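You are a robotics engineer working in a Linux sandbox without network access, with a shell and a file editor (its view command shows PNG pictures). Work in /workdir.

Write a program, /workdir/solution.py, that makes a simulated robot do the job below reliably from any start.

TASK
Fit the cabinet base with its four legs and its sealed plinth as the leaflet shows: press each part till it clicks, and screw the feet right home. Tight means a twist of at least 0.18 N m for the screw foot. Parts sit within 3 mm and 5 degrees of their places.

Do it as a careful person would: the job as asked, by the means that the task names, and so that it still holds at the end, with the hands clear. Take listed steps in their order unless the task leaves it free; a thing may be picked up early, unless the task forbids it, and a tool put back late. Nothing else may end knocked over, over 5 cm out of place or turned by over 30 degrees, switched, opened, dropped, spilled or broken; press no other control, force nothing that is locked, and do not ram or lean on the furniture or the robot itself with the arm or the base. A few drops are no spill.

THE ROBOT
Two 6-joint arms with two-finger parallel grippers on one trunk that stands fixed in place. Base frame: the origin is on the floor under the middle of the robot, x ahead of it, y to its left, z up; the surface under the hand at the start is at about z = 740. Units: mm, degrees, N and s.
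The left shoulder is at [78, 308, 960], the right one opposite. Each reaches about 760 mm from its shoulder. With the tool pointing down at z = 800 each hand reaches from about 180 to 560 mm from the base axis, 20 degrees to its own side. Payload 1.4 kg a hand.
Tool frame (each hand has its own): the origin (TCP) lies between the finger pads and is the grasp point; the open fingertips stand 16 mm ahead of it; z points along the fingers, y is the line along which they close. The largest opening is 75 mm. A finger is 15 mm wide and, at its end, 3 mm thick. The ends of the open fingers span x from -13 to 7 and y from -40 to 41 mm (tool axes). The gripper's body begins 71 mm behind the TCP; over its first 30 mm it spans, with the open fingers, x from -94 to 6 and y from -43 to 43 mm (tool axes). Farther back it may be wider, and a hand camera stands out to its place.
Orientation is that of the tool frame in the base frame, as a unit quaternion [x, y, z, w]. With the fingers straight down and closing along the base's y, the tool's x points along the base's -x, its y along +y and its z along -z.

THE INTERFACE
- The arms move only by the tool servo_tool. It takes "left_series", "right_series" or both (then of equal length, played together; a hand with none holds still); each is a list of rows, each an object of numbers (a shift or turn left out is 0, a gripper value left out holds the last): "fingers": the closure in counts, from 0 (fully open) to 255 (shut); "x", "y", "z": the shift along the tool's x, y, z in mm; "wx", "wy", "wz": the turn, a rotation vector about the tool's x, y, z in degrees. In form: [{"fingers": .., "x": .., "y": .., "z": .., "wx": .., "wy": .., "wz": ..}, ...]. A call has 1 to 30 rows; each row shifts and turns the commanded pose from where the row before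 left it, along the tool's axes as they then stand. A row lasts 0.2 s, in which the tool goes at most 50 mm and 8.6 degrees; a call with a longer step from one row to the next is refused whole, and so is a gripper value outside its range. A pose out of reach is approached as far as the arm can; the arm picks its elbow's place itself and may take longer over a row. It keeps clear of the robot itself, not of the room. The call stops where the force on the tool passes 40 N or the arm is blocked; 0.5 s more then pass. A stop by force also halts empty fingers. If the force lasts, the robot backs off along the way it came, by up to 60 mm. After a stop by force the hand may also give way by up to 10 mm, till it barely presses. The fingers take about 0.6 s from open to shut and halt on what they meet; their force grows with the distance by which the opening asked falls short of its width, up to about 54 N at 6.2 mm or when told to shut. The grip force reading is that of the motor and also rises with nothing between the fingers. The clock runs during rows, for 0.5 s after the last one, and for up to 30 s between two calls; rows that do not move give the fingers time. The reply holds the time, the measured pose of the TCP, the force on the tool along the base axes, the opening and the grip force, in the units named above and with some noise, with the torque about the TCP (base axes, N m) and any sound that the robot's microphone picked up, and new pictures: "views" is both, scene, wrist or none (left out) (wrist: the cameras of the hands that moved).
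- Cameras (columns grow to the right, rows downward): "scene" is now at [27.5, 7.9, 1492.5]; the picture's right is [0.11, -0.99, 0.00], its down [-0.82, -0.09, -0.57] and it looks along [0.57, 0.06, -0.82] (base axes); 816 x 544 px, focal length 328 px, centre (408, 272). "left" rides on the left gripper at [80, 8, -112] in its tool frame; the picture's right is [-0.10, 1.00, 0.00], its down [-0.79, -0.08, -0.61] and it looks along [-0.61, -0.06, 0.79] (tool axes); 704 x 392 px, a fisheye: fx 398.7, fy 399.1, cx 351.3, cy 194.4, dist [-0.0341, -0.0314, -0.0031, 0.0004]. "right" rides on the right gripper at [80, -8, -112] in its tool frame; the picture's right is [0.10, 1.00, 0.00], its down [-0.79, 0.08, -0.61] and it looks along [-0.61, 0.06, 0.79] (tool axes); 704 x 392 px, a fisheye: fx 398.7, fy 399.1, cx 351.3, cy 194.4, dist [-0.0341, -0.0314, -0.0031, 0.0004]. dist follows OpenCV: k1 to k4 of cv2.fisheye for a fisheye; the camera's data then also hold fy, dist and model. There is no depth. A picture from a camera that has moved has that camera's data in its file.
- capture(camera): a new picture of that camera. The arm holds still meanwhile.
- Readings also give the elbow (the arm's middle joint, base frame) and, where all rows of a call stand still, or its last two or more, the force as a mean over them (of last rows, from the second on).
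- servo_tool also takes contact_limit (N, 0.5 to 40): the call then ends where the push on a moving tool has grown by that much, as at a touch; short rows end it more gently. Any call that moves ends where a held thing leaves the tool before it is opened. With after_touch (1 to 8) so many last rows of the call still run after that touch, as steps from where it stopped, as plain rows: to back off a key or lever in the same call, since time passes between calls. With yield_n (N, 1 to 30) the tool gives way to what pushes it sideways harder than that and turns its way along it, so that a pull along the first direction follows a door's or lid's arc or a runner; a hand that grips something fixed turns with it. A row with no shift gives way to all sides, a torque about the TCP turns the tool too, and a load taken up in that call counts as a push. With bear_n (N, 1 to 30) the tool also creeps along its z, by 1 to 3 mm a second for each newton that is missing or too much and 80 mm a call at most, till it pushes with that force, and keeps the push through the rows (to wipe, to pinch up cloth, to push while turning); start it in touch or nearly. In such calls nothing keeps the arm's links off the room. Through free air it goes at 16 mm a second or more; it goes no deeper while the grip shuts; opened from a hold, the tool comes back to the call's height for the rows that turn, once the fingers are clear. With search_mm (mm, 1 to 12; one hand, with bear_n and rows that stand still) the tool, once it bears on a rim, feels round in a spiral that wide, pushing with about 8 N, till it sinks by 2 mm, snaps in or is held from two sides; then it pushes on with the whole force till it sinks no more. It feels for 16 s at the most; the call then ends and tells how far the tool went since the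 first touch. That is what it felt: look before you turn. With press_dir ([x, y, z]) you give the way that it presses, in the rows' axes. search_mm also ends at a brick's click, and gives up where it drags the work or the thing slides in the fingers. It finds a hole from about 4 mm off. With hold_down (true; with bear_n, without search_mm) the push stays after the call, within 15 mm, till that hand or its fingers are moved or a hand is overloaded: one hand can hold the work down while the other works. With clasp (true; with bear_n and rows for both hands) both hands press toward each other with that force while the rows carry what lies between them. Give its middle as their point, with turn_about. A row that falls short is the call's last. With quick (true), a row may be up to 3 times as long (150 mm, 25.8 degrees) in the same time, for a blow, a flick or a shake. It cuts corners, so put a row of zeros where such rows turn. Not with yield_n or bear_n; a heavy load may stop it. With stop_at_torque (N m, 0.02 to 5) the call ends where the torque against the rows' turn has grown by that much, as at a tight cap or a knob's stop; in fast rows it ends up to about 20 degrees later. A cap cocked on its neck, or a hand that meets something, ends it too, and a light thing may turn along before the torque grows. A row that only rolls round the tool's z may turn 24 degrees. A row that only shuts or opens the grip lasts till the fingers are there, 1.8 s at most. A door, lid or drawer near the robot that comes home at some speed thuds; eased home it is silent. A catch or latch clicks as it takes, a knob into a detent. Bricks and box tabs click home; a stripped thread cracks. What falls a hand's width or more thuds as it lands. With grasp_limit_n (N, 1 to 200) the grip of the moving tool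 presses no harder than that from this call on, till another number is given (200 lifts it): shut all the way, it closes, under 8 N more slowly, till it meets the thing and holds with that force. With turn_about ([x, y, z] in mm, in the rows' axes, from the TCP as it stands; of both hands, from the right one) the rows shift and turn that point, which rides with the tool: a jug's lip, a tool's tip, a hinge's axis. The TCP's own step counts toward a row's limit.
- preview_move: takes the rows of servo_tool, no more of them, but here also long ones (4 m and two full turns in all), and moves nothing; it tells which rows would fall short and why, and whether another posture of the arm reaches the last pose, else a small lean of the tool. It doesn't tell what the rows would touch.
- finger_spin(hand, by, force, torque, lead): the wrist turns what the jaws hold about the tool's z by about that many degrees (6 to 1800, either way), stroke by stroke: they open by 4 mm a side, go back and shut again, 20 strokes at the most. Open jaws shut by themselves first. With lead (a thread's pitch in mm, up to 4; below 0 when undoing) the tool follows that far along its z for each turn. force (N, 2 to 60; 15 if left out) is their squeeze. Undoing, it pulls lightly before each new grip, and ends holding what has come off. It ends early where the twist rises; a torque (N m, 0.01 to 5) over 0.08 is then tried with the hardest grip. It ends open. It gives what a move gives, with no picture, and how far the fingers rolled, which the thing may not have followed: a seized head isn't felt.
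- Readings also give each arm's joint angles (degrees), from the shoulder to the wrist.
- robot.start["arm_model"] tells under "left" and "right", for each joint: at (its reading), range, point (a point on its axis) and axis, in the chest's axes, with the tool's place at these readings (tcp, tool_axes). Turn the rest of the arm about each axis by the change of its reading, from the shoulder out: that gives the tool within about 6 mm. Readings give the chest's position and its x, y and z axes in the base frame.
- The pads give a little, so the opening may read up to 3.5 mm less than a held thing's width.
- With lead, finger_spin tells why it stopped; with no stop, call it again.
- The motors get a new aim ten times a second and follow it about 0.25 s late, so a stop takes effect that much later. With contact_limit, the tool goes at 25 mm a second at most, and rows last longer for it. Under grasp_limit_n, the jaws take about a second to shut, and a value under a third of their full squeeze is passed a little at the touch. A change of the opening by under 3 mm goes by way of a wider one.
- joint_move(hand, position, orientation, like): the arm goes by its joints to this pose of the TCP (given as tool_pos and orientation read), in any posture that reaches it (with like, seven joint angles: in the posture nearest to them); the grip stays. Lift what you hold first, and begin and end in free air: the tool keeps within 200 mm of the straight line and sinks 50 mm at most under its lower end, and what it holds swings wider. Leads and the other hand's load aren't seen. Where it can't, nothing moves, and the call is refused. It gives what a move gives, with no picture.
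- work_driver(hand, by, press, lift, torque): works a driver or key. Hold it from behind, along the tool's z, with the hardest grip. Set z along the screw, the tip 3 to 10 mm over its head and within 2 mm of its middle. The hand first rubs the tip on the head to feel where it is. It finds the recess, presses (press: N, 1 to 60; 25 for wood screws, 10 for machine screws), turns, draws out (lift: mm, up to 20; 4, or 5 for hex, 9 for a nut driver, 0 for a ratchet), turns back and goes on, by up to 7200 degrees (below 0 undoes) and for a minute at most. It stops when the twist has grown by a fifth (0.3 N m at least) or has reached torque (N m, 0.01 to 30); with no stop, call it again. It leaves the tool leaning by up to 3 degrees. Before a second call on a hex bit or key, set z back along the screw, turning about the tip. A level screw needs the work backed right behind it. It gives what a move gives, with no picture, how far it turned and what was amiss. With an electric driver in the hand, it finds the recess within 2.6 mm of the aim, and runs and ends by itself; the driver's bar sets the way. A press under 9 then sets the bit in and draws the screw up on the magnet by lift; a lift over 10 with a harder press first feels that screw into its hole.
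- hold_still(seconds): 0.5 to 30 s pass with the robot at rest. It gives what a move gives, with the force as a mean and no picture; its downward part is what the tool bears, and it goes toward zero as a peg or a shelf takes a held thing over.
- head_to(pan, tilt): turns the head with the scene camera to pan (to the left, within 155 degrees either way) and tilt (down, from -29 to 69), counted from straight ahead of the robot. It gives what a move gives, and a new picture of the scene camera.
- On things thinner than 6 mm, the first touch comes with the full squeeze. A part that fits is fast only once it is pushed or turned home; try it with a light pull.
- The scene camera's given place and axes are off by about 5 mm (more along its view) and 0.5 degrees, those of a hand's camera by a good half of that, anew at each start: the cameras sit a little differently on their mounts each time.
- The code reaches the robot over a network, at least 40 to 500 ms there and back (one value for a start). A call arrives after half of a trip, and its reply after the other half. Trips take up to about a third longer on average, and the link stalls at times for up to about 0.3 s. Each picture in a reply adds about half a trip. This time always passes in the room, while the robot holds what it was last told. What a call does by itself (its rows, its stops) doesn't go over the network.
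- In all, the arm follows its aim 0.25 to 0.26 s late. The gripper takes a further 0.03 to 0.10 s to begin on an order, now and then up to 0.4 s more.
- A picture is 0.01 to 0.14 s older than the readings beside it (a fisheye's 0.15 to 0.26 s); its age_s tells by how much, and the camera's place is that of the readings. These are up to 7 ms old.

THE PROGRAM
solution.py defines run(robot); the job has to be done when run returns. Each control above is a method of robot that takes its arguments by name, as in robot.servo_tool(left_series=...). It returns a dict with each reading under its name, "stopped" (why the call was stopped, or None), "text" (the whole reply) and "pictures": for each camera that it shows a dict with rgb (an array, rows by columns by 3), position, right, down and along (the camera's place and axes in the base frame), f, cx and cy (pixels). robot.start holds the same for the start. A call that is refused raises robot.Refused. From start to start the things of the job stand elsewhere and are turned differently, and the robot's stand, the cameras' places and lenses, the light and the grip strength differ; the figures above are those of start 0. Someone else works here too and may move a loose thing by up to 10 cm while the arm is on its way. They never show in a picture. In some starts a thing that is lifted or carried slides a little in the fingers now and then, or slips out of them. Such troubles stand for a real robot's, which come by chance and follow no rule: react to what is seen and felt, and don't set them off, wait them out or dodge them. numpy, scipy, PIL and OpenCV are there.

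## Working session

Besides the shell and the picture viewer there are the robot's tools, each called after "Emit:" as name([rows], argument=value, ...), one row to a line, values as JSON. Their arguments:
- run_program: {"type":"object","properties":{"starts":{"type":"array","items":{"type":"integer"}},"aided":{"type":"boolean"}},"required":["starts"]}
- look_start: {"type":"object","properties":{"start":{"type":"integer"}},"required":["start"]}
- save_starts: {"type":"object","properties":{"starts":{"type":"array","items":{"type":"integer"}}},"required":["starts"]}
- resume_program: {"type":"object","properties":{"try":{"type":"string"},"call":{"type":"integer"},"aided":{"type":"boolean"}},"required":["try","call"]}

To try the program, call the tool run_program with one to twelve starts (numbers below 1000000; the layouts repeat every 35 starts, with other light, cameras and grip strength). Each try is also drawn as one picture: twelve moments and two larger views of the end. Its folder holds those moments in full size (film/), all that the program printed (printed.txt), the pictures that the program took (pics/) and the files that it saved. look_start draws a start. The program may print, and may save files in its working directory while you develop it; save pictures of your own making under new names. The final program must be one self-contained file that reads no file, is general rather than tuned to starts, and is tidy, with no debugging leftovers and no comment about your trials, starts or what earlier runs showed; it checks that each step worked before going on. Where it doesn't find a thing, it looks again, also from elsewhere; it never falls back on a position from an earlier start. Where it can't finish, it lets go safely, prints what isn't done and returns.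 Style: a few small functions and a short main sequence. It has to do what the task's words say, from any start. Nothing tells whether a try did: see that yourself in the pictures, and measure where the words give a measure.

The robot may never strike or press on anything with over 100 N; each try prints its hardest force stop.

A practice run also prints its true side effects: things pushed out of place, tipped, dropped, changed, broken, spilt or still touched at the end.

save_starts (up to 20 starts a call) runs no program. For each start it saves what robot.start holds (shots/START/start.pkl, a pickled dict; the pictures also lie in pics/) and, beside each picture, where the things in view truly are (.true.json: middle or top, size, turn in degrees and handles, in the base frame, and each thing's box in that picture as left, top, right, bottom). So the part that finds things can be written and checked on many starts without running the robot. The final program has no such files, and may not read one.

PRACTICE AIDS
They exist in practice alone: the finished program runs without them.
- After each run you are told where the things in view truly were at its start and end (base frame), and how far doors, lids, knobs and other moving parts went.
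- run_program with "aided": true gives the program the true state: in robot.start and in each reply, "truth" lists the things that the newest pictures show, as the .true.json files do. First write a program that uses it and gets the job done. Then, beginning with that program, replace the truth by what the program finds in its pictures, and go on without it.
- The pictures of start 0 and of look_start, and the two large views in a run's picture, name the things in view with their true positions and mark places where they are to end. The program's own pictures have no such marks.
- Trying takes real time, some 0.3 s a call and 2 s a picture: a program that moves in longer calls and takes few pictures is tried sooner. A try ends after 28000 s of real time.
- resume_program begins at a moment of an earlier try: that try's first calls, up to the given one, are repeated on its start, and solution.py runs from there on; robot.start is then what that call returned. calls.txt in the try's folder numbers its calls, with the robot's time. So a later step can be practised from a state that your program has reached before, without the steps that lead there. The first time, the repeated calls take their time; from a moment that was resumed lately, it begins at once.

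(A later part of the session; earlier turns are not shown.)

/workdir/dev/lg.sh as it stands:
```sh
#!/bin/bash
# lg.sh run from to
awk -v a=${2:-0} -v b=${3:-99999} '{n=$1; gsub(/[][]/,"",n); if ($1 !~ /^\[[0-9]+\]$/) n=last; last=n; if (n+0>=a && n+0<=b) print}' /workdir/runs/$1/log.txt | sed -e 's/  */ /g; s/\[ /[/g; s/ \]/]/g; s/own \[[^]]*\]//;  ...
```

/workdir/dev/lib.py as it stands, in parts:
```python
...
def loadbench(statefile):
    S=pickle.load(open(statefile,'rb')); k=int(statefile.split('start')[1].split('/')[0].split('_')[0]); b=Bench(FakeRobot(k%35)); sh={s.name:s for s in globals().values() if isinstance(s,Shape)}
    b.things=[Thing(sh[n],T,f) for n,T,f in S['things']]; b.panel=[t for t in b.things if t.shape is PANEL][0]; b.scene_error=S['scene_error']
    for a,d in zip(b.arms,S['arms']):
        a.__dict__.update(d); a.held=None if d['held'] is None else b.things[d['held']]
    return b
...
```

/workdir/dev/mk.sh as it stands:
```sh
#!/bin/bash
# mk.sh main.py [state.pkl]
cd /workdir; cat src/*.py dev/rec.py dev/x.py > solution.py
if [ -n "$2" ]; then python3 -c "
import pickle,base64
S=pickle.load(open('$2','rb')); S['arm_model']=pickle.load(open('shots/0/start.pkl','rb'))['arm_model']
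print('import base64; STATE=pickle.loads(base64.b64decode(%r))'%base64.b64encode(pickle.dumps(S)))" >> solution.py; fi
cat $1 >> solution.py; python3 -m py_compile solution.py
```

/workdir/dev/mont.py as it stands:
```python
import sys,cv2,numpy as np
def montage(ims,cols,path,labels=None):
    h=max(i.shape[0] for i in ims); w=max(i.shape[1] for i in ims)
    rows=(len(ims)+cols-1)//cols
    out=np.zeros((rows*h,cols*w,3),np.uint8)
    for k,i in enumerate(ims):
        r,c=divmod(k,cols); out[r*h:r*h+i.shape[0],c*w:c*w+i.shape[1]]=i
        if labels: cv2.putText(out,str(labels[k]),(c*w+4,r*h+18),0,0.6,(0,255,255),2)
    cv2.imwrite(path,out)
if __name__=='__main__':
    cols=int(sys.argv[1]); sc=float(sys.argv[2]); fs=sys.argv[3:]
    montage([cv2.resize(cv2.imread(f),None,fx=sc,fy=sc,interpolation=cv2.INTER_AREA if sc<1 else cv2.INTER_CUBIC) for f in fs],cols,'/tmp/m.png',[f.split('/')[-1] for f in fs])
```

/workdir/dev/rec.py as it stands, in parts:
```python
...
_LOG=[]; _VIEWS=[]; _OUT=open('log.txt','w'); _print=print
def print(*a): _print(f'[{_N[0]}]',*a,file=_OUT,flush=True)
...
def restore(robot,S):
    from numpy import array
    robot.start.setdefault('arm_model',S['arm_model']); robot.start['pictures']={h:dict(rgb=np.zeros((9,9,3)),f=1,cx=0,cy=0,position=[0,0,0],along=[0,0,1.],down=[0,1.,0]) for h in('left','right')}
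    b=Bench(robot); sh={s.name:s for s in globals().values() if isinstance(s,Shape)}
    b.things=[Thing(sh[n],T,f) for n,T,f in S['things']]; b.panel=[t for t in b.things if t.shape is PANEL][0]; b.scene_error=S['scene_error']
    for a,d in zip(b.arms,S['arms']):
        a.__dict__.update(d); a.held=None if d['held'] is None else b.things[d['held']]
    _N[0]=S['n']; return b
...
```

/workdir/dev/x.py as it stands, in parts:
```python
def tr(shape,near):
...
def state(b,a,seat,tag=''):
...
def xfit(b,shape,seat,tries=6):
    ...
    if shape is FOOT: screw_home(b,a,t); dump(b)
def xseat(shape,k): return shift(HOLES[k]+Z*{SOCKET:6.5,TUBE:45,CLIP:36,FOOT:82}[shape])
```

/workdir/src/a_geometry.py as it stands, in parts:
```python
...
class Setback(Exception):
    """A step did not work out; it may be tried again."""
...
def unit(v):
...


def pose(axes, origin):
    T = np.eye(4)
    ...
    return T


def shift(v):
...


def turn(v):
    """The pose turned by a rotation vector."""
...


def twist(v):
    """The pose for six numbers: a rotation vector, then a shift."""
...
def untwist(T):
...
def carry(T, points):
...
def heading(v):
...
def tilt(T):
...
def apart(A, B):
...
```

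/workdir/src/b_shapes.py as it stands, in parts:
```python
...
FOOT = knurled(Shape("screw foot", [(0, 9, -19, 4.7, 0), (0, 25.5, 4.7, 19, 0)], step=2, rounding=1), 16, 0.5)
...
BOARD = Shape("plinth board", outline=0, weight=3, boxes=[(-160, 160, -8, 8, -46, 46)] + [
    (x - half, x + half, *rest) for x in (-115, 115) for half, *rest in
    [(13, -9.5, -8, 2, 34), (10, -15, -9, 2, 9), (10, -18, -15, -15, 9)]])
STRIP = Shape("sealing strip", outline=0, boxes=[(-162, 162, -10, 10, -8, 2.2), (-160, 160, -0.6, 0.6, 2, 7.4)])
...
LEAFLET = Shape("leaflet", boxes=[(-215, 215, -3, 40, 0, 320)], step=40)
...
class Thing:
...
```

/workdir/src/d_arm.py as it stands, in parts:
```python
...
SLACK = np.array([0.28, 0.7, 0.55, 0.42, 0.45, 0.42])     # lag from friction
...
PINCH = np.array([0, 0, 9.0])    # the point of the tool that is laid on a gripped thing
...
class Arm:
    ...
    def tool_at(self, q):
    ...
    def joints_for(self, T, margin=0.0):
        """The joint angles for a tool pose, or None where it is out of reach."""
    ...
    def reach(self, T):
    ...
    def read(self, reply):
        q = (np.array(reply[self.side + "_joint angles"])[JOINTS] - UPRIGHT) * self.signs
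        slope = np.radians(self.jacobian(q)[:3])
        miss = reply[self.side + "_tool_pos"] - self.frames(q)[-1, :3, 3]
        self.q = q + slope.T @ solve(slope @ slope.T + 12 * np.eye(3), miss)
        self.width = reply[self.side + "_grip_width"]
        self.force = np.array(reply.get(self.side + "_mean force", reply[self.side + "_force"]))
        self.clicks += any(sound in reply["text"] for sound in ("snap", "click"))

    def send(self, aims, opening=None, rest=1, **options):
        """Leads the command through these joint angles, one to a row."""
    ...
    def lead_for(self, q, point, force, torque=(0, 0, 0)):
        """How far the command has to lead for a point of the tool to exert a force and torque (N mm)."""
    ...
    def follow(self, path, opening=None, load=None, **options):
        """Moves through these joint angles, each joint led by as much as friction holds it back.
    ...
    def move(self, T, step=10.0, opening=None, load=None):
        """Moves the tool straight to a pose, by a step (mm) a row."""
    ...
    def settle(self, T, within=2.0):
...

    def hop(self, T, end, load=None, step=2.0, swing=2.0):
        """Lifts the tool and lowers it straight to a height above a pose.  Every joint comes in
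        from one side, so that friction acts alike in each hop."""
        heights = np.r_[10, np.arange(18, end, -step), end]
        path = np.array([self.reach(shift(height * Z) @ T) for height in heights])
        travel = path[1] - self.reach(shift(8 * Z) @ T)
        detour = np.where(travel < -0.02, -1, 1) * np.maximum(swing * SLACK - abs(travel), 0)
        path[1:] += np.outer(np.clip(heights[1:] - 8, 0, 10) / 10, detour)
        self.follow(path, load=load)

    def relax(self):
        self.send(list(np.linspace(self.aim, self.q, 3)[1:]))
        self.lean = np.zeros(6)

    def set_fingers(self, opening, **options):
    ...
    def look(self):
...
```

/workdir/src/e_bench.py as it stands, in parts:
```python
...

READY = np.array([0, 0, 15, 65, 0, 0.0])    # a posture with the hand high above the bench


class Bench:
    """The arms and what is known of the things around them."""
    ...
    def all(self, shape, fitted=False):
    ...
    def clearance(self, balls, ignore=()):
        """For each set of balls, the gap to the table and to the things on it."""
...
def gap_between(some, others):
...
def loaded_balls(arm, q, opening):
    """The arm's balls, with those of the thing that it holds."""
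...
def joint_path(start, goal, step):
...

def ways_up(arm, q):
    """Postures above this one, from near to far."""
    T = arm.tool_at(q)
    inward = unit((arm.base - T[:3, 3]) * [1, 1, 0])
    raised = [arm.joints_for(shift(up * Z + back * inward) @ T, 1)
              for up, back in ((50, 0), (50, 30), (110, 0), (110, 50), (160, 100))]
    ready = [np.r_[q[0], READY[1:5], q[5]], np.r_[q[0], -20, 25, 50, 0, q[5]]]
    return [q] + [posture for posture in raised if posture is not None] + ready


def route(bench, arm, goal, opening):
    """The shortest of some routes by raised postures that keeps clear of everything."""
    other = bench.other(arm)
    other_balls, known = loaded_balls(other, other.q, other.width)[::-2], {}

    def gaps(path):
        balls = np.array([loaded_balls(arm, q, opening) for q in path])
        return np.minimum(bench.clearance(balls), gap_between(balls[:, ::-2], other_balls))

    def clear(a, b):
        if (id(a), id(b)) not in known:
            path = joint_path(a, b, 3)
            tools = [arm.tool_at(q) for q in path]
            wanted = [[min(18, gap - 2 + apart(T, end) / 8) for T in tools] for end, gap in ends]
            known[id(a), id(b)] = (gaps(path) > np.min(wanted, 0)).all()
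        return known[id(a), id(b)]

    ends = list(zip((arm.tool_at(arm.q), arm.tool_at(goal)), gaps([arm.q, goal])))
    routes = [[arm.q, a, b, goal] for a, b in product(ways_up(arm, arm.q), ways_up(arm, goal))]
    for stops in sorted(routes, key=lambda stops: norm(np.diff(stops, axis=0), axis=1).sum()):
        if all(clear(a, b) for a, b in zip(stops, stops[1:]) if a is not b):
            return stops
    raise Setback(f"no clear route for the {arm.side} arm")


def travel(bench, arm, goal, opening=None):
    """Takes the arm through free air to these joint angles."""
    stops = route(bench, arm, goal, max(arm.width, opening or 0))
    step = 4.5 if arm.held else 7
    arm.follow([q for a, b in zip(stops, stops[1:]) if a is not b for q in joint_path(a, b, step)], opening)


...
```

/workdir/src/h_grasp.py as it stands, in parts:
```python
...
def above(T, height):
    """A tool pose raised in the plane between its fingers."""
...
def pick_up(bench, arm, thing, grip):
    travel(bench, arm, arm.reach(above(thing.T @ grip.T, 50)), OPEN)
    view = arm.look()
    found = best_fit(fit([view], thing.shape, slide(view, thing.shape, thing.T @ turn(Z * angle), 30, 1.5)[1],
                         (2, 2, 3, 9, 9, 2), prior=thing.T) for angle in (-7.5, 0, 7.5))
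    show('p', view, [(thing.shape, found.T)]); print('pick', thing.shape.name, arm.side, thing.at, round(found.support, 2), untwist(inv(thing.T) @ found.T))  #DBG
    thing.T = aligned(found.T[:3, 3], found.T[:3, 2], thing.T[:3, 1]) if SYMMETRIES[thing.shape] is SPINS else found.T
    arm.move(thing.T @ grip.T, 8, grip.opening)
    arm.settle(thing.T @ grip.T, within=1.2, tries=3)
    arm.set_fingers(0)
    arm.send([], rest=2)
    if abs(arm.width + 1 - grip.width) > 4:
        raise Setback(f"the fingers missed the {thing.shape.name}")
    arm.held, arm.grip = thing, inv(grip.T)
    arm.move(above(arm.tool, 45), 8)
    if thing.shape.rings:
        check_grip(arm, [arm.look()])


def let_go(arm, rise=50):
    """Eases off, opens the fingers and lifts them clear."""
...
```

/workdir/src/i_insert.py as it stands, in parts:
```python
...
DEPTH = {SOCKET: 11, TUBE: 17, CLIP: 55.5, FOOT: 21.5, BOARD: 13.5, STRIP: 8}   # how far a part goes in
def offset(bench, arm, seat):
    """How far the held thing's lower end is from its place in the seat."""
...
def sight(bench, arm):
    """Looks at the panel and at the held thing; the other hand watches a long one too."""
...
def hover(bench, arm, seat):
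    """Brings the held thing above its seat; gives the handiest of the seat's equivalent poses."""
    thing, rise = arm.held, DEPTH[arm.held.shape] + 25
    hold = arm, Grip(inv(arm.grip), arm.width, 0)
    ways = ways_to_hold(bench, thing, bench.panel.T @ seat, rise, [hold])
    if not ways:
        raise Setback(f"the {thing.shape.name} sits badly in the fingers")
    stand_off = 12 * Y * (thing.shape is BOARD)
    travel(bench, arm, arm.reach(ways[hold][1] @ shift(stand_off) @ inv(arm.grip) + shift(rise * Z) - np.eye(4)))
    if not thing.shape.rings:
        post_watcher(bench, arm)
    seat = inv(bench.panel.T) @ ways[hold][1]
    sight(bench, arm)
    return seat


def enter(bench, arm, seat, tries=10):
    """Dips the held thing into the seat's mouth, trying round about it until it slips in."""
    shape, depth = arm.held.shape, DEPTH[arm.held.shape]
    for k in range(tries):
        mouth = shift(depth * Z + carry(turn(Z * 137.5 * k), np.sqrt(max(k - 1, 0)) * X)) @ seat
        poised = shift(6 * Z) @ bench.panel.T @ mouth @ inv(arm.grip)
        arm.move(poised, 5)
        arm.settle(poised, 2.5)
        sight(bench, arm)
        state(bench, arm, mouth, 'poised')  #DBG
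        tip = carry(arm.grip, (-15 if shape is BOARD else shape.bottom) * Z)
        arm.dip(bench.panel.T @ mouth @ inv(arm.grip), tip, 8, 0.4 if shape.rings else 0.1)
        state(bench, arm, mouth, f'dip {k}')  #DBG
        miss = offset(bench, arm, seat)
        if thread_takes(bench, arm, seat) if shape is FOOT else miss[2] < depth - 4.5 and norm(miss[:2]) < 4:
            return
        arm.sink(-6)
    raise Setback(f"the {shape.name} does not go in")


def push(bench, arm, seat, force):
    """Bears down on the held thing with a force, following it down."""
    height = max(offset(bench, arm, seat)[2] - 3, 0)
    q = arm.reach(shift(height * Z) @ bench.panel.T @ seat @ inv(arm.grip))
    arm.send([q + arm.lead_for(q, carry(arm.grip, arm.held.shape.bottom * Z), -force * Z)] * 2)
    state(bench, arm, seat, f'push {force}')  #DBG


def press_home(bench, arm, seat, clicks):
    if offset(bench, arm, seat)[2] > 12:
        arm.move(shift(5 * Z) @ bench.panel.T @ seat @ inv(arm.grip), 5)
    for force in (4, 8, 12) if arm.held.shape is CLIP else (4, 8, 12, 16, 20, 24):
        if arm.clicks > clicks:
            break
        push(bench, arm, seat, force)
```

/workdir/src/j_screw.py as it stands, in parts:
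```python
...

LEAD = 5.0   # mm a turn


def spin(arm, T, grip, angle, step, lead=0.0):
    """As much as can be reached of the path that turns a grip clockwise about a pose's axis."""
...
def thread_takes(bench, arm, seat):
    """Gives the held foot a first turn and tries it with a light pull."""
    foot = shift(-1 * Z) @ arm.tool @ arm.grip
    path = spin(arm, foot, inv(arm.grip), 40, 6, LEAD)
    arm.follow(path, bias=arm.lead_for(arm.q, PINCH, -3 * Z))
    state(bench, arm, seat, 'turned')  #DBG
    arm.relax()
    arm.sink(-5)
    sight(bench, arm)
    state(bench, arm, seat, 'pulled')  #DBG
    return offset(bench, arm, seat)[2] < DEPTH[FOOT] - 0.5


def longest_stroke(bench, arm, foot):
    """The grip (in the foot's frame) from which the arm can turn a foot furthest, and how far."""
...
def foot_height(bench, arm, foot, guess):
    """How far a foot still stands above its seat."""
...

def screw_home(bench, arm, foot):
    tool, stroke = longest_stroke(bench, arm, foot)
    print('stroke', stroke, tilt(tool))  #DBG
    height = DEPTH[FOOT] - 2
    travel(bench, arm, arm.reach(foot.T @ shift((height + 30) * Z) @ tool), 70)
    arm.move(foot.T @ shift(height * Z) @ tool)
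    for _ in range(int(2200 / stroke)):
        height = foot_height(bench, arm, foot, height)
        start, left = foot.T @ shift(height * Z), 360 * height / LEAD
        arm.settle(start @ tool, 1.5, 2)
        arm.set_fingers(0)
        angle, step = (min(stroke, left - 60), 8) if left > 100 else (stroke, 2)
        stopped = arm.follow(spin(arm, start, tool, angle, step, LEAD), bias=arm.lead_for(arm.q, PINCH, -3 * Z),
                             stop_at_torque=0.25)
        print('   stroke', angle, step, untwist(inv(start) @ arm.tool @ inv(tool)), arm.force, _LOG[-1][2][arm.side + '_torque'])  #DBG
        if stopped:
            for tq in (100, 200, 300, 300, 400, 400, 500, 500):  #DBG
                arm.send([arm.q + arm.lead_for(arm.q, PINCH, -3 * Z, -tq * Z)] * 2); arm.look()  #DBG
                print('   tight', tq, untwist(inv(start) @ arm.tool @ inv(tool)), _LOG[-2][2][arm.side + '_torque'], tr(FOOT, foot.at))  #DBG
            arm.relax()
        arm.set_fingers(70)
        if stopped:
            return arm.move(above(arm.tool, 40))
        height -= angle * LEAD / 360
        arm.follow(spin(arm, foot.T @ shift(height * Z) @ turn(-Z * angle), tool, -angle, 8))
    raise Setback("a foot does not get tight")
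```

```bash
cd /workdir; for r in runs/020*; do echo $r; dev/lg.sh $(basename $r); done
```

```text
runs/020_start15
[21] A first [-0.88 -2.02 2.66] mean [0. -0.33 3.12 -0.03 -0.02 -0.] sd [0.27 0.55 1.21 0.11 0.13 0.14]
[21] cont [0.16 -0.06 -4.66 0. -0.02 -0.] [0.33 0.31 0.7 0.04 0.07 0.03]
[31] slow first [-1. 0.23 1.57] mean [-0.11 0.06 2.61 0.03 -0. -0.03] sd [0.54 0.39 0.83 0.12 0.24 0.13]
[41] fast first [-0.53 -0.77 2.52] mean [0.04 0.05 2.93 -0.02 0.03 0.01] sd [0.6 0.7 0.56 0.14 0.13 0.21]
[51] small first [0.39 -1.62 3.92] mean [0.06 -0.03 3.16 0.01 -0.01 0.01] sd [1. 0.45 0.84 0.12 0.08 0.09]
[72] A first [-0.05 -2.19 1.65] mean [-0.07 -0.15 3.5 0.04 -0.01 -0.04] sd [0.85 0.54 1.68 0.12 0.16 0.09]
[72] cont [0.46 -0.03 -3.59 0.02 -0.09 0.] [0.3 0.27 0.94 0.04 0.07 0.05]
[82] slow first [0.07 -1.09 2.39] mean [0.23 0.02 2.92 0.02 -0.03 0.] sd [0.58 0.44 0.67 0.16 0.17 0.13]
[92] fast first [0.03 -1. 1.28] mean [0.06 -0.05 3.27 0.03 0.02 0.01] sd [0.4 0.57 0.59 0.11 0.19 0.18]
[102] small first [0.63 -1.02 1.77] mean [-0.28 -0.14 2.77 -0.01 0.03 -0.] sd [0.69 0.48 2.07 0.15 0.15 0.1]
[102] real 220.37622451782227 cpu 0.94584464 pics 0
runs/020_start17
[21] A first [-1.92 -0.33 1.19] mean [-0.19 -0.51 3.09 -0.01 0.03 0.02] sd [0.7 0.6 0.61 0.1 0.12 0.11]
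[21] cont [-0.1 -0.38 -5.03 -0.07 0.03 -0.01] [0.57 0.49 0.64 0.11 0.09 0.05]
[31] slow first [-0.91 -0.37 2.75] mean [-0.16 0.04 2.33 0.01 0. -0.01] sd [0.44 0.48 0.45 0.11 0.16 0.11]
[41] fast first [0.71 0.05 3.11] mean [0.05 -0.21 3.12 -0.02 0.01 0.] sd [0.54 0.78 0.5 0.11 0.1 0.12]
[51] small first [-0.04 0.03 3.36] mean [0.05 -0.1 3.2 -0.04 -0.02 0.03] sd [0.54 0.63 0.77 0.1 0.21 0.11]
[72] A first [0.97 -0.83 4.94] mean [-0.19 -0.21 3.2 -0.01 0.02 0.02] sd [0.74 0.68 1.31 0.18 0.2 0.1]
[72] cont [-0.26 -0.57 -4.63 -0.03 0. -0.02] [0.54 0.3 0.91 0.05 0.13 0.04]
[82] slow first [0.38 -1.57 3.79] mean [0.09 -0.04 2.92 -0.01 0. 0.06] sd [0.43 0.77 1.2 0.2 0.09 0.12]
[92] fast first [-0.32 0.91 3.02] mean [0.35 -0.19 3.01 0.02 0.02 -0.02] sd [0.41 0.64 0.84 0.13 0.09 0.1]
[102] small first [-0.78 0.18 1.64] mean [-0.04 -0.21 3.04 0.01 -0.02 -0.01] sd [0.61 0.64 1.28 0.1 0.16 0.1]
[102] real 219.1768660545349 cpu 0.9677050089999999 pics 0
```

```bash
cd /workdir && python3 - <<'EOF'
s=open('src/d_arm.py').read()
a=s.index('    def hop(self'); b=s.index('    def relax(self')
s=s[:a]+'''    def hop(self, T):
        """Lifts the tool and lowers it straight to a pose.  Every joint comes in from one side,
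        so that friction acts alike in each hop."""
        heights = np.r_[6, np.linspace(14, 0, 9)]
        path = np.array([self.reach(shift(height * Z) @ T) for height in heights])
        way = path[1] - path[-3]
        detour = np.where(way < -0.02, -1, 1) * np.maximum(2 * SLACK - abs(way), 0)
        path[1:-3] += np.outer(np.arange(6, 0, -1) / 6, detour)
        self.follow(path)

'''+s[b:]
open('src/d_arm.py','w').write(s)
s=open('src/i_insert.py').read()
a=s.index('def enter('); b=s.index('def push(')
s=s[:a]+'''def misfit(bench, arm, seat):
    """How far sideways of their places the held thing's ends are."""
    shape = arm.held.shape
    ends = [shape.bottom * Z] if shape.rings else [115 * X, -115 * X]
    return norm((carry(arm.tool @ arm.grip, ends) - carry(bench.panel.T @ seat, ends))[:, :2], axis=1).max()


def enter(bench, arm, seat, tries=10):
    """Dips the held thing into the seat's mouth, trying round about it until it slips in."""
    shape, depth = arm.held.shape, DEPTH[arm.held.shape]
    for k in range(tries):
        poised = shift((depth + 4) * Z + carry(turn(Z * 137.5 * k), np.sqrt(max(k - 1, 0)) * X)) @ seat
        for _ in range(5):
            arm.hop(bench.panel.T @ poised @ inv(arm.grip))
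            if misfit(bench, arm, poised) < 1.2:
                sight(bench, arm)
            state(bench, arm, poised, 'poised')  #DBG
            if misfit(bench, arm, poised) < 0.9:
                break
        arm.move(shift(-9 * Z) @ arm.tool, 1.5, load=0)
        state(bench, arm, poised, f'dip {k}')  #DBG
        arm.send([arm.aim + arm.lead_for(arm.q, carry(arm.grip, shape.bottom * Z), -3 * Z)])
        state(bench, arm, poised, f'bear {k}')  #DBG
        miss = offset(bench, arm, seat)
        if thread_takes(bench, arm, seat) if shape is FOOT else miss[2] < depth - 4 and norm(miss[:2]) < 4:
            return
        arm.relax()
    raise Setback(f"the {shape.name} does not go in")


'''+s[b:]
s=s.replace("arm.move(shift(5 * Z) @ bench.panel.T @ seat @ inv(arm.grip), 5)","arm.move(shift(5 * Z) @ bench.panel.T @ seat @ inv(arm.grip), 5, load=0)")
open('src/i_insert.py','w').write(s)
s=open('src/j_screw.py').read()
s=s.replace("bias=","load=").replace("arm.sink(-5)","arm.move(shift(5 * Z) @ arm.tool, 2, load=0)").replace("arm.settle(start @ tool, 1.5, 2)","arm.settle(start @ tool)")
open('src/j_screw.py','w').write(s)
s=open('src/h_grasp.py').read()
s=s.replace(", within=1.2, tries=3","")
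open('src/h_grasp.py','w').write(s)
EOF
cat > dev/m8.py <<'EOF'
@harness
def run(robot):
    b=restore(robot,STATE)
    b.things+=[Thing(LEAFLET,shift([643,84,740])@turn(Z*-96.6)),Thing(STRIP,shift([523,492,748])@turn(Z*-16))]
    try: xfit(b,FOOT,xseat(FOOT,1))
    except Setback as e:
        print(e); [let_go(a) for a in b.arms if a.held]
    xfit(b,BOARD,shift([0,93.3,46]))
    xfit(b,STRIP,shift([0,93.3,92]))
EOF
dev/mk.sh dev/m8.py runs/014_start17/state0193.pkl
```

```text
(no output)
```

Emit:
resume_program(try="014_start17", call=193, aided=true)

```text
start 17: the program ran to its end; ended at 454 s after 66 calls; force stops 0; side effects: pl plinth is still touched; picture: runs/021_start17/film.png
truly, at the start (base frame, mm): cabinet base panel middle [398.0, 10.0, 749.0], turned -90.0 degrees; plinth clip middle [436.0, 238.0, 773.0], turned -50.0 degrees; plinth clip middle [480.0, -237.0, 773.0], turned 133.0 degrees; plinth board middle [443.0, -449.0, 792.0], turned 164.0 degrees; leg socket middle [401.0, 567.0, 757.0], turned -76.0 degrees; leg tube middle [275.0, 230.0, 786.0], turned -90.0 degrees; screw foot middle [301.0, 439.0, 759.0], turned -93.0 degrees; leg socket middle [260.0, -302.0, 771.0], turned -93.0 degrees; leg tube middle [586.0, -248.0, 779.0], turned -176.0 degrees; screw foot middle [698.0, -228.0, 759.0], turned -17.0 degrees; leg socket middle [566.0, 74.0, 757.0], turned 127.0 degrees; leg tube middle [355.0, 230.0, 786.0], turned -90.0 degrees; screw foot middle [657.0, 371.0, 759.0], turned -176.0 degrees; leg socket middle [340.0, -306.0, 771.0], turned -93.0 degrees; leg tube middle [345.0, -221.0, 786.0], turned -93.0 degrees; screw foot middle [500.0, -315.0, 762.0], turned -93.0 degrees
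truly, at the end (base frame, mm): cabinet base panel middle [398.0, 10.0, 749.0], turned -90.0 degrees; plinth clip middle [451.0, 125.0, 794.0], turned -89.0 degrees; plinth clip middle [451.0, -105.0, 794.0], turned -90.0 degrees; plinth board middle [441.0, -446.0, 834.0], turned 164.0 degrees; leg socket middle [443.0, 125.0, 765.0], turned -150.0 degrees; leg tube middle [443.0, 125.0, 803.0], turned -105.0 degrees; screw foot middle [301.0, 439.0, 759.0], turned -93.0 degrees; leg socket middle [260.0, -302.0, 771.0], turned -93.0 degrees; leg tube middle [586.0, -248.0, 779.0], turned -176.0 degrees; screw foot middle [698.0, -228.0, 759.0], turned -17.0 degrees; leg socket middle [566.0, 74.0, 757.0], turned 127.0 degrees; leg tube middle [355.0, 230.0, 786.0], turned -90.0 degrees; screw foot middle [657.0, 371.0, 759.0], turned -176.0 degrees; leg socket middle [444.0, -105.0, 765.0], turned -60.0 degrees; leg tube middle [444.0, -105.0, 803.0], turned -120.0 degrees; screw foot middle [444.0, -105.0, 855.0], turned -22.0 degrees
EXC ^^^^^^^^^^^^^^^^^^^^^^^^^^^^^^^^^^^^^
  File "solution.py", line 738, in travel
    stops = route(bench, arm, goal, max(arm.width, opening or 0))
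  File "solution.py", line 733, in route
    raise Setback(f"no clear route for the {arm.side} arm")
<run_path>.Setback: no clear route for the right arm
```

```bash
cd /workdir; for r in runs/021*; do echo $r; dev/lg.sh $(basename $r); done
```

```text
runs/021_start17
[193] plan 26 pitch 15 [-2.3 0. 20.2] 51
[195] pick screw foot right [500.4 -312.6 762.] 0.69 [-0.7 -0.6 -11.8 0.4 -0.9 -0.4]
[203] inhand 0.68 [0.2 0.5 10.4 -2.9 -0. -2.2] 50.1
[205] panel 0.85 [-0.2 0. 0.1 0.1 1.1 0.6]
[205] inhand 0.7 [-0.2 -0.4 0.1 0.7 -0.1 -0.6] 50.1
[208] panel 0.85 [-0. -0. 0. -0.3 -0.1 -0.4]
[208] inhand 0.65 [0.1 -0.3 0.1 0.1 -0. -0.1] 50.1
[208] poised [0.5 -0.4 1.8] rot [0.1 -0.7 -0.1] F [-0.1 0.8 0.9] [([443, -106, 869], -71, 1)]
[209] dip 0 [0.9 0.9 -6.7] rot [0.3 -1. -0.] F [-0.5 0.7 1.7] 
[210] bear 0 [0.6 0.3 -8.5] rot [-0.1 -0.8 0.] F [-1.5 -0.8 4.3] 
[211] turned [0.9 -0.7 16.5] rot [-0.5 -0.7 -39.5] F [-3.6 -1. 2.4] 
[214] panel 0.87 [-0. -0. 0.2 0.2 -1. -0.3]
[214] inhand 0.59 [-0. 0.2 -0.3 -0.5 0.1 0.5] 50.1
[214] pulled [0.3 0.2 17.9] rot [-0.4 -0.5 -39.8] F [-1.7 -1.2 -5.6] [([444, -105, 859], -111, 0)]
[218] true ([([443, -105, 859], -111, 0)], [([398, 10], -90.0)])
[219] stroke 230.0 179.99999809090409
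[222] panel 0.89 [0.3 0. -0.3 -0. 0.7 -0.6]
[222] foot 0.71 [0. -0. -9.9 -0.7 -0.5 18.3] ([([443, -105, 859], -111, 0)], [([398, 10], -90.0)])
[227] stroke 230.0 8 [0.4 0.5 130.1 -0.6 -0.6 -0.3] [3.9 1. 3.4] [-0.29, 0.24, 0.05]
[231] panel 0.89 [-0.1 0. 0. 0.1 -0.6 0.2]
[231] foot 0.74 [0. -0.1 7.7 -0.7 -0.3 15.] ([([444, -105, 856], 20, 0)], [([398, 10], -90.0)])
[233] >> ['stopped in row 7 (right hand): the torque grew by the amount asked; the commanded pose is now the measured one'] stopped in row 7 (right hand): the torque grew
[233] stroke 230.0 8 [0.2 -0.6 -36.4 3.4 1.8 -0.3] [-1.7 1. -0.3] [0.11, -0.4, -0.02]
[235] tight 100 [0.2 -0.4 -36.4 2.6 1.5 -0.1] [0.04, -0.18, 0.02] ([([444, -105, 855], -17, 0)], [([398, 10], -90.0)])
[237] tight 200 [0.2 -0.4 -36.5 2.7 1.5 -0.3] [0.02, -0.11, 0.06] ([([444, -105, 855], -17, 0)], [([398, 10], -90.0)])
[239] tight 300 [0.2 -0.4 -37. 3.1 1.5 -0.3] [-0.01, -0.14, 0.1] ([([444, -105, 855], -17, 0)], [([398, 10], -90.0)])
[241] tight 300 [0.2 -0.4 -37.4 3.5 1.6 -0.4] [-0.1, -0.26, 0.1] ([([444, -105, 855], -18, 0)], [([398, 10], -90.0)])
[243] tight 400 [0.3 -0.3 -38.4 3. 1.2 -0.4] [-0.07, -0.04, 0.06] ([([444, -105, 855], -19, 0)], [([398, 10], -90.0)])
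[245] tight 400 [0.5 -0.2 -39.4 2.8 1. -0.1] [-0.1, -0.01, 0.06] ([([444, -105, 855], -20, 0)], [([398, 10], -90.0)])
[247] tight 500 [0.6 -0.1 -40.7 2.3 0.6 -0.4] [-0.09, 0.06, 0.07] ([([443, -105, 855], -21, 0)], [([398, 10], -90.0)])
[249] tight 500 [0.7 0. -41.6 1.8 0.3 -0.4] [-0.24, 0.14, 0.04] ([([443, -105, 855], -22, 0)], [([398, 10], -90.0)])
[252] plan 48 pitch 30 [4.5 -0. 35.8] 16
[254] pick plinth board right [442.7 -451.6 792.] 0.78 [0.9 0.1 -0.3 -1.2 1.8 1.1]
[259] Traceback (most recent call last):
 File "solution.py", line 1254, in run
 try: main(Rec(robot))
 ~~~~^^^^^^^^^^^^
 File "solution.py", line 1289, in run
 xfit(b,BOARD,shift([0,93.3,46]))
 ~~~~^^^^^^^^^^^^^^^^^^^^^^^^^^^^
 File "solution.py", line 1276, in xfit
 a,t,g=xfetch(b,shape,seat); s=hover(b,a,seat); a.send([]); dump(b); n=a.clicks; enter(b,a,s,tries)
 ~~~~~^^^^^^^^^^
 File "solution.py", line 1073, in hover
 travel(bench, arm, arm.reach(ways[hold][1] @ shift(stand_off) @ inv(arm.grip) + shift(rise * Z) - np.eye(4)))
 ~~~~~~^^^^^^^^^^^^^^^^^^^^^^^^^^^^^^^^^^^^^^^^^^^^^^^^^^^^^^^^^^^^^^^^^^^^^^^^^^^^^^^^^^^^^^^^^^^^^^^^^^^^^^^
 File "solution.py", line 738, in travel
 stops = route(bench, arm, goal, max(arm.width, opening or 0))
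 File "solution.py", line 733, in route
 raise Setback(f"no clear route for the {arm.side} arm")
<run_path>.Setback: no clear route for the right arm

[259] real 164.85743975639343 cpu 5.76294955 pics 17
```

```bash
cd /workdir/dev && ls ../runs/021_start17/*.pkl; sed -n '1,3p;255,262p' ../runs/021_start17/calls.txt | cut -c1-100; cat > t33.py <<'EOF'
from lib import *
R='../runs/021_start17'; b=loadbench(sorted(glob.glob(R+'/state*.pkl'))[-1]); L,V=pickle.load(open(R+'/log.pkl','rb'))
for a in b.arms: a.read(L[-1][2])
a=b.arms[1]; t=b.all(BOARD)[0]; a.held=t; a.grip=inv(a.tool)@shift(42*Z)@t.T
for so in (12,18):
    goal=a.reach(shift(38.5*Z)@b.panel.T@shift([0,93.3+so,46])@inv(a.grip))
    for q0 in (a.q,goal):
        for q in ways_up(a,q0): print(q.round(),a.tool_at(q)[:3,3].round(),b.clearance([loaded_balls(a,x,16) for x in joint_path(q0,q,6)]).round())
    try: print(route(b,a,goal,16))
    except Setback as e: print(e)
EOF
python3 t33.py
```

```text
../runs/021_start17/log.pkl
../runs/021_start17/state0206.pkl
../runs/021_start17/state0219.pkl
../runs/021_start17/state0252.pkl
1 3.6 s servo_tool
2 9.1 s servo_tool
3 9.2 s capture
255 448.5 s servo_tool
256 449.5 s servo_tool
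257 450.7 s servo_tool
258 451.7 s servo_tool
259 453.8 s servo_tool
[-22.  18.  22.  20.   3.  -6.] [ 438. -448.  870.] [46. 46.]
[-22.  14.  15.  31.   3.  -7.] [ 438. -448.  920.] [58. 84. 96.]
[-22.   8.  22.  30.   3.  -7.] [ 410. -437.  920.] [53. 72. 90. 86.]
[-22.  12.   4.  44.   3.  -7.] [ 438. -448.  980.] [ 56.  82. 119. 116. 115.]
[-22.   1.  16.  43.   3.  -7.] [ 391. -430.  980.] [57. 84. 88. 74. 68.]
[-22.  -9.  14.  56.   3.  -7.] [ 345. -411. 1030.] [54. 71. 96. 79. 58. 62. 75. 81.]
[-22.   0.  15.  65.   0.  -6.] [ 308. -404.  976.] [49. 54. 63. 27. 42. 51. 54.]
[-22. -20.  25.  50.   0.  -6.] [ 316. -407. 1026.] [53. 63. 81. 84. 65. 46. 44. 54. 60. 63.]
[ 30.  54. -40.  58.  26. -56.] [499.   7. 878.] [13. 13.]
[ 30.  57. -56.  72.  26. -57.] [499.   7. 928.] [14. 16. 16. 17.]
[ 30.  44. -34.  62.  26. -57.] [475. -10. 928.] [10.  3.  4.  1.]
[ 30.  41. -42.  74.  26. -57.] [458. -22. 988.] [10.  5. 10. 36. 45.]
[ 29.  29. -35.  79.  27. -58.] [ 417.  -50. 1038.] [ 10.   4.   1.  40.  70. 151. 171.]
[ 30.   0.  15.  65.   0. -56.] [ 327. -184.  979.] [10.  6.  2.  4. -6. -4.  5. 10. 13. 27. 37. 45. 50. 53.]
[ 30. -20.  25.  50.   0. -56.] [ 331. -181. 1036.] [ 12.  11.  10.   7.  14.   9.  18.  35.  50.  65.  77. 172. 177. 179. 180. 181. 180. 180. 180.]
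no clear route for the right arm
[-22.  18.  22.  20.   3.  -6.] [ 438. -448.  870.] [46. 46.]
[-22.  14.  15.  31.   3.  -7.] [ 438. -448.  920.] [58. 84. 96.]
[-22.   8.  22.  30.   3.  -7.] [ 410. -437.  920.] [53. 72. 90. 86.]
[-22.  12.   4.  44.   3.  -7.] [ 438. -448.  980.] [ 56.  82. 119. 116. 115.]
[-22.   1.  16.  43.   3.  -7.] [ 391. -430.  980.] [57. 84. 88. 74. 68.]
[-22.  -9.  14.  56.   3.  -7.] [ 345. -411. 1030.] [54. 71. 96. 79. 58. 62. 75. 81.]
[-22.   0.  15.  65.   0.  -6.] [ 308. -404.  976.] [49. 54. 63. 27. 42. 51. 54.]
[-22. -20.  25.  50.   0.  -6.] [ 316. -407. 1026.] [53. 63. 81. 84. 65. 46. 44. 54. 60. 63.]
[ 30.  56. -44.  60.  26. -57.] [505.   7. 878.] [19. 19.]
[ 30.  60. -64.  76.  26. -57.] [505.   7. 928.] [20. 21. 23. 22. 21.]
[ 30.  46. -37.  64.  26. -57.] [481. -10. 928.] [16.  9. 10.  6.]
[ 30.  43. -46.  75.  26. -57.] [464. -22. 988.] [16. 10. 10. 36. 45.]
[ 29.  31. -38.  80.  27. -58.] [ 423.  -50. 1038.] [ 16.  10.   7.  40.  70. 145. 151.]
[ 30.   0.  15.  65.   0. -57.] [ 328. -186.  979.] [16. 13.  9.  5.  0. -6.  3.  8. 11. 15. 27. 37. 44. 48. 52.]
[ 30. -20.  25.  50.   0. -57.] [ 332. -183. 1036.] [ 18.  17.  15.  13.  15.  15.  20.  37.  52.  67. 167. 174. 178. 180. 181. 181. 181. 180. 180.]
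no clear route for the right arm
```

```bash
cd /workdir && python3 - <<'EOF'
s=open('src/e_bench.py').read()
a=s.index('def ways_up('); b=s.index('def travel(')
s=s[:a]+'''def ways_up(arm, q):
    """This posture and some above it."""
    T = arm.tool_at(q)
    inward = unit((arm.base - T[:3, 3]) * [1, 1, 0])
    raised = [arm.joints_for(shift(up * Z + back * inward) @ T, 1)
              for up, back in ((50, 0), (50, 30), (110, 0), (110, 50), (160, 100))]
    ready = [np.r_[q[0], READY[1:5], q[5]], np.r_[q[0], -20, 25, 50, 0, q[5]]]
    return [q] + [posture for posture in raised if posture is not None] + ready


def ways_round(arm, start, goal):
    """Some random postures on the first half of a way."""
    postures = start + np.outer(CHANCE.uniform(0, 0.6, 10), goal - start) + CHANCE.normal(0, 14, (10, 6))
    return list(np.clip(postures - [0, 10, 0, 0, 0, 0], np.maximum(arm.limits[0] + 4, STRETCHED), arm.limits[1] - 4))


def route(bench, arm, goal, opening):
    """A short route by way of two postures that keeps clear of everything."""
    other = bench.other(arm)
    other_balls = loaded_balls(other, other.q, other.width)[::-2]

    def gaps(path):
        balls = np.array([loaded_balls(arm, q, opening) for q in path])
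        return np.minimum(bench.clearance(balls), gap_between(balls[:, ::-2], other_balls))

    def wanted_gap(q):
        T = arm.tool_at(q)
        return min(18, *(gap - 3 + apart(T, end) / 9 for end, gap in ends))

    def clear(a, b):
        path = joint_path(a, b, 3)
        return all((gaps(part) > [wanted_gap(q) for q in part]).all() for part in (path[::-5], path))

    ends = list(zip((arm.tool_at(arm.q), arm.tool_at(goal)), gaps([arm.q, goal])))
    exits, entries, new_exits, new_entries = [], [], ways_up(arm, arm.q), ways_up(arm, goal)
    for _ in range(12):
        new_exits = [q for q in new_exits if len(exits) < 12 and clear(arm.q, q)]
        new_entries = [q for q in new_entries if len(entries) < 20 and clear(goal, q)]
        entries += new_entries
        routes = [[arm.q, a, b, goal] for a, b in [*product(new_exits, entries), *product(exits, new_entries)]]
        for stops in sorted(routes, key=lambda stops: norm(np.diff(stops, axis=0), axis=1).sum()):
            if clear(*stops[1:3]):
                return stops
        exits += new_exits
        new_exits, new_entries = ways_round(arm, arm.q, goal), ways_round(arm, goal, arm.q)
    raise Setback(f"no clear route for the {arm.side} arm")


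'''+s[b:]
s=s.replace('''READY = np.array([0, 0, 15, 65, 0, 0.0])    # a posture with the hand high above the bench
''','''READY = np.array([0, 0, 15, 65, 0, 0.0])    # a posture with the hand high above the bench
STRETCHED = np.array([-180, -180, -55, -180, -70, -180])   # no route goes below these joint angles
CHANCE = np.random.default_rng(0)
''')
open('src/e_bench.py','w').write(s)
s=open('src/i_insert.py').read()
s=s.replace("stand_off = 12","stand_off = 15")
open('src/i_insert.py','w').write(s)
EOF
cd dev; cat > t33.py <<'EOF'
from lib import *
import time
R='../runs/021_start17'; b=loadbench(sorted(glob.glob(R+'/state*.pkl'))[-1]); L,V=pickle.load(open(R+'/log.pkl','rb'))
for a in b.arms: a.read(L[-1][2])
a=b.arms[1]; t=b.all(BOARD)[0]; a.held=t; a.grip=inv(a.tool)@shift(42*Z)@t.T
print(a.limits)
for so in (15,15,15,15):
    goal=a.reach(shift(38.5*Z)@b.panel.T@shift([0,93.3+so,46])@inv(a.grip)); t0=time.time()
    try: print(np.round(route(b,a,goal,16)).tolist())
    except Setback as e: print(e)
    print(time.time()-t0)
EOF
python3 t33.py
```

```text
[[-148.  -88.  -88.  -88.  -88. -118.]
 [ 173.  118.   85.   88.   88.  118.]]
[[-22.0, 18.0, 22.0, 20.0, 3.0, -6.0], [-22.0, -20.0, 25.0, 50.0, 0.0, -6.0], [18.0, 40.0, -55.0, 45.0, 63.0, -38.0], [30.0, 55.0, -42.0, 59.0, 26.0, -57.0]]
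0.7443029880523682
[[-22.0, 18.0, 22.0, 20.0, 3.0, -6.0], [-22.0, 18.0, 22.0, 20.0, 3.0, -6.0], [25.0, 3.0, -52.0, 62.0, 20.0, -45.0], [30.0, 55.0, -42.0, 59.0, 26.0, -57.0]]
0.5589203834533691
[[-22.0, 18.0, 22.0, 20.0, 3.0, -6.0], [-22.0, 0.0, 15.0, 65.0, 0.0, -6.0], [27.0, 32.0, -36.0, 65.0, 27.0, -62.0], [30.0, 55.0, -42.0, 59.0, 26.0, -57.0]]
1.0674281120300293
[[-22.0, 18.0, 22.0, 20.0, 3.0, -6.0], [-22.0, 8.0, 22.0, 30.0, 3.0, -7.0], [6.0, 21.0, -29.0, 73.0, 18.0, -67.0], [30.0, 55.0, -42.0, 59.0, 26.0, -57.0]]
0.7520694732666016
```

```bash
cd /workdir && python3 - <<'EOF'
s=open('src/d_arm.py').read()
s=s.replace('''        self.clicks +=''','''        self.torque = np.array(reply[self.side + "_torque"])
        self.clicks +=''')
open('src/d_arm.py','w').write(s)
s=open('src/j_screw.py').read()
a=s.index('def screw_home(')
s=s[:a]+'''def tighten(arm, foot):
    """Winds the gripped foot on by degrees; it is tight once it bears the twist."""
    axis = shift(carry(arm.tool, PINCH))
    for q in spin(arm, axis, inv(axis) @ arm.tool, 12, 1):
        arm.follow([q], load=arm.lead_for(q, PINCH, -2 * Z))
        arm.look(); print('   tight', untwist(inv(axis) @ arm.tool)[3:], heading(arm.tool[:3, 1]).round(1), (arm.aim - arm.q), _LOG[-2][2][arm.side + '_torque'], arm.force, tr(FOOT, foot.at))  #DBG
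        if arm.torque[2] > TIGHT:
            break
    tight = arm.torque[2] > TIGHT
    arm.relax()
    return tight


def screw_home(bench, arm, foot):
    tool, stroke = longest_stroke(bench, arm, foot)
    print('stroke', stroke, tilt(tool))  #DBG
    height = DEPTH[FOOT] - 2
    travel(bench, arm, arm.reach(foot.T @ shift((height + 30) * Z) @ tool), 70)
    arm.move(foot.T @ shift(height * Z) @ tool)
    for _ in range(int(2200 / stroke) + 2):
        height = foot_height(bench, arm, foot, height)
        start, left = foot.T @ shift(height * Z), 360 * height / LEAD
        arm.settle(start @ tool)
        arm.set_fingers(0)
        angle, step = (min(stroke, left - 60), 8) if left > 100 else (stroke, 3)
        stopped = arm.follow(spin(arm, start, tool, angle, step, LEAD), load=arm.lead_for(arm.q, PINCH, -2 * Z),
                             stop_at_torque=0.35)
        angle = (10 - heading((inv(start) @ arm.tool @ inv(tool))[:3, 0])) % 360 - 10
        print('   stroke', angle, step, untwist(inv(start) @ arm.tool @ inv(tool)), arm.force, _LOG[-1][2][arm.side + '_torque'])  #DBG
        tight = stopped and left - angle < 120 and tighten(arm, foot)
        arm.set_fingers(70)
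        if tight:
            return arm.move(above(arm.tool, 40))
        height -= angle * LEAD / 360
        arm.follow(spin(arm, foot.T @ shift(height * Z) @ turn(-Z * angle), tool, -angle, 8))
    raise Setback("a foot does not get tight")


'''
s=s.replace("LEAD = 5.0   # mm a turn\n","LEAD = 5.0    # mm a turn\nTIGHT = 0.7   # N m as read, which includes the wrist's friction\n")
open('src/j_screw.py','w').write(s)
EOF
dev/mk.sh dev/m8.py runs/014_start17/state0193.pkl
```

```text
(no output)
```

Emit:
resume_program(try="014_start17", call=193, aided=true)

```text
start 17: the program ran to its end; ended at 743 s after 262 calls; force stops 0; side effects: pl seal is still touched; picture: runs/022_start17/film.png
truly, at the start (base frame, mm): cabinet base panel middle [398.0, 10.0, 749.0], turned -90.0 degrees; plinth clip middle [436.0, 238.0, 773.0], turned -50.0 degrees; plinth clip middle [480.0, -237.0, 773.0], turned 133.0 degrees; plinth board middle [443.0, -449.0, 792.0], turned 164.0 degrees; leg socket middle [401.0, 567.0, 757.0], turned -76.0 degrees; leg tube middle [275.0, 230.0, 786.0], turned -90.0 degrees; screw foot middle [301.0, 439.0, 759.0], turned -93.0 degrees; leg socket middle [260.0, -302.0, 771.0], turned -93.0 degrees; leg tube middle [586.0, -248.0, 779.0], turned -176.0 degrees; screw foot middle [698.0, -228.0, 759.0], turned -17.0 degrees; leg socket middle [566.0, 74.0, 757.0], turned 127.0 degrees; leg tube middle [355.0, 230.0, 786.0], turned -90.0 degrees; screw foot middle [657.0, 371.0, 759.0], turned -176.0 degrees; leg socket middle [340.0, -306.0, 771.0], turned -93.0 degrees; leg tube middle [345.0, -221.0, 786.0], turned -93.0 degrees; screw foot middle [500.0, -315.0, 762.0], turned -93.0 degrees
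truly, at the end (base frame, mm): cabinet base panel middle [398.0, 9.0, 749.0], turned -90.0 degrees; plinth clip middle [451.0, 124.0, 794.0], turned -91.0 degrees; plinth clip middle [452.0, -106.0, 794.0], turned -90.0 degrees; plinth board middle [485.0, 9.0, 804.0], turned -90.0 degrees; leg socket middle [443.0, 125.0, 765.0], turned -150.0 degrees; leg tube middle [443.0, 125.0, 803.0], turned -105.0 degrees; screw foot middle [301.0, 439.0, 759.0], turned -93.0 degrees; leg socket middle [260.0, -302.0, 771.0], turned -93.0 degrees; leg tube middle [586.0, -248.0, 779.0], turned -176.0 degrees; screw foot middle [698.0, -228.0, 759.0], turned -17.0 degrees; leg socket middle [566.0, 74.0, 757.0], turned 126.0 degrees; leg tube middle [355.0, 230.0, 786.0], turned -90.0 degrees; leg socket middle [444.0, -105.0, 765.0], turned -61.0 degrees; leg tube middle [444.0, -105.0, 803.0], turned -120.0 degrees; screw foot middle [444.0, -105.0, 840.0], turned -71.0 degrees; plinth seal middle [491.0, 9.0, 857.0], turned -90.0 degrees
EXC ", line 609, in hop
    path = np.array([self.reach(shift(height * Z) @ T) for height in heights])
                     ~~~~~~~~~~^^^^^^^^^^^^^^^^^^^^^^^
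  File "solution.py", line 523, in reach
    raise Setback(f"out of the {self.side} arm's reach")
<run_path>.Setback: out of the left arm's reach
```

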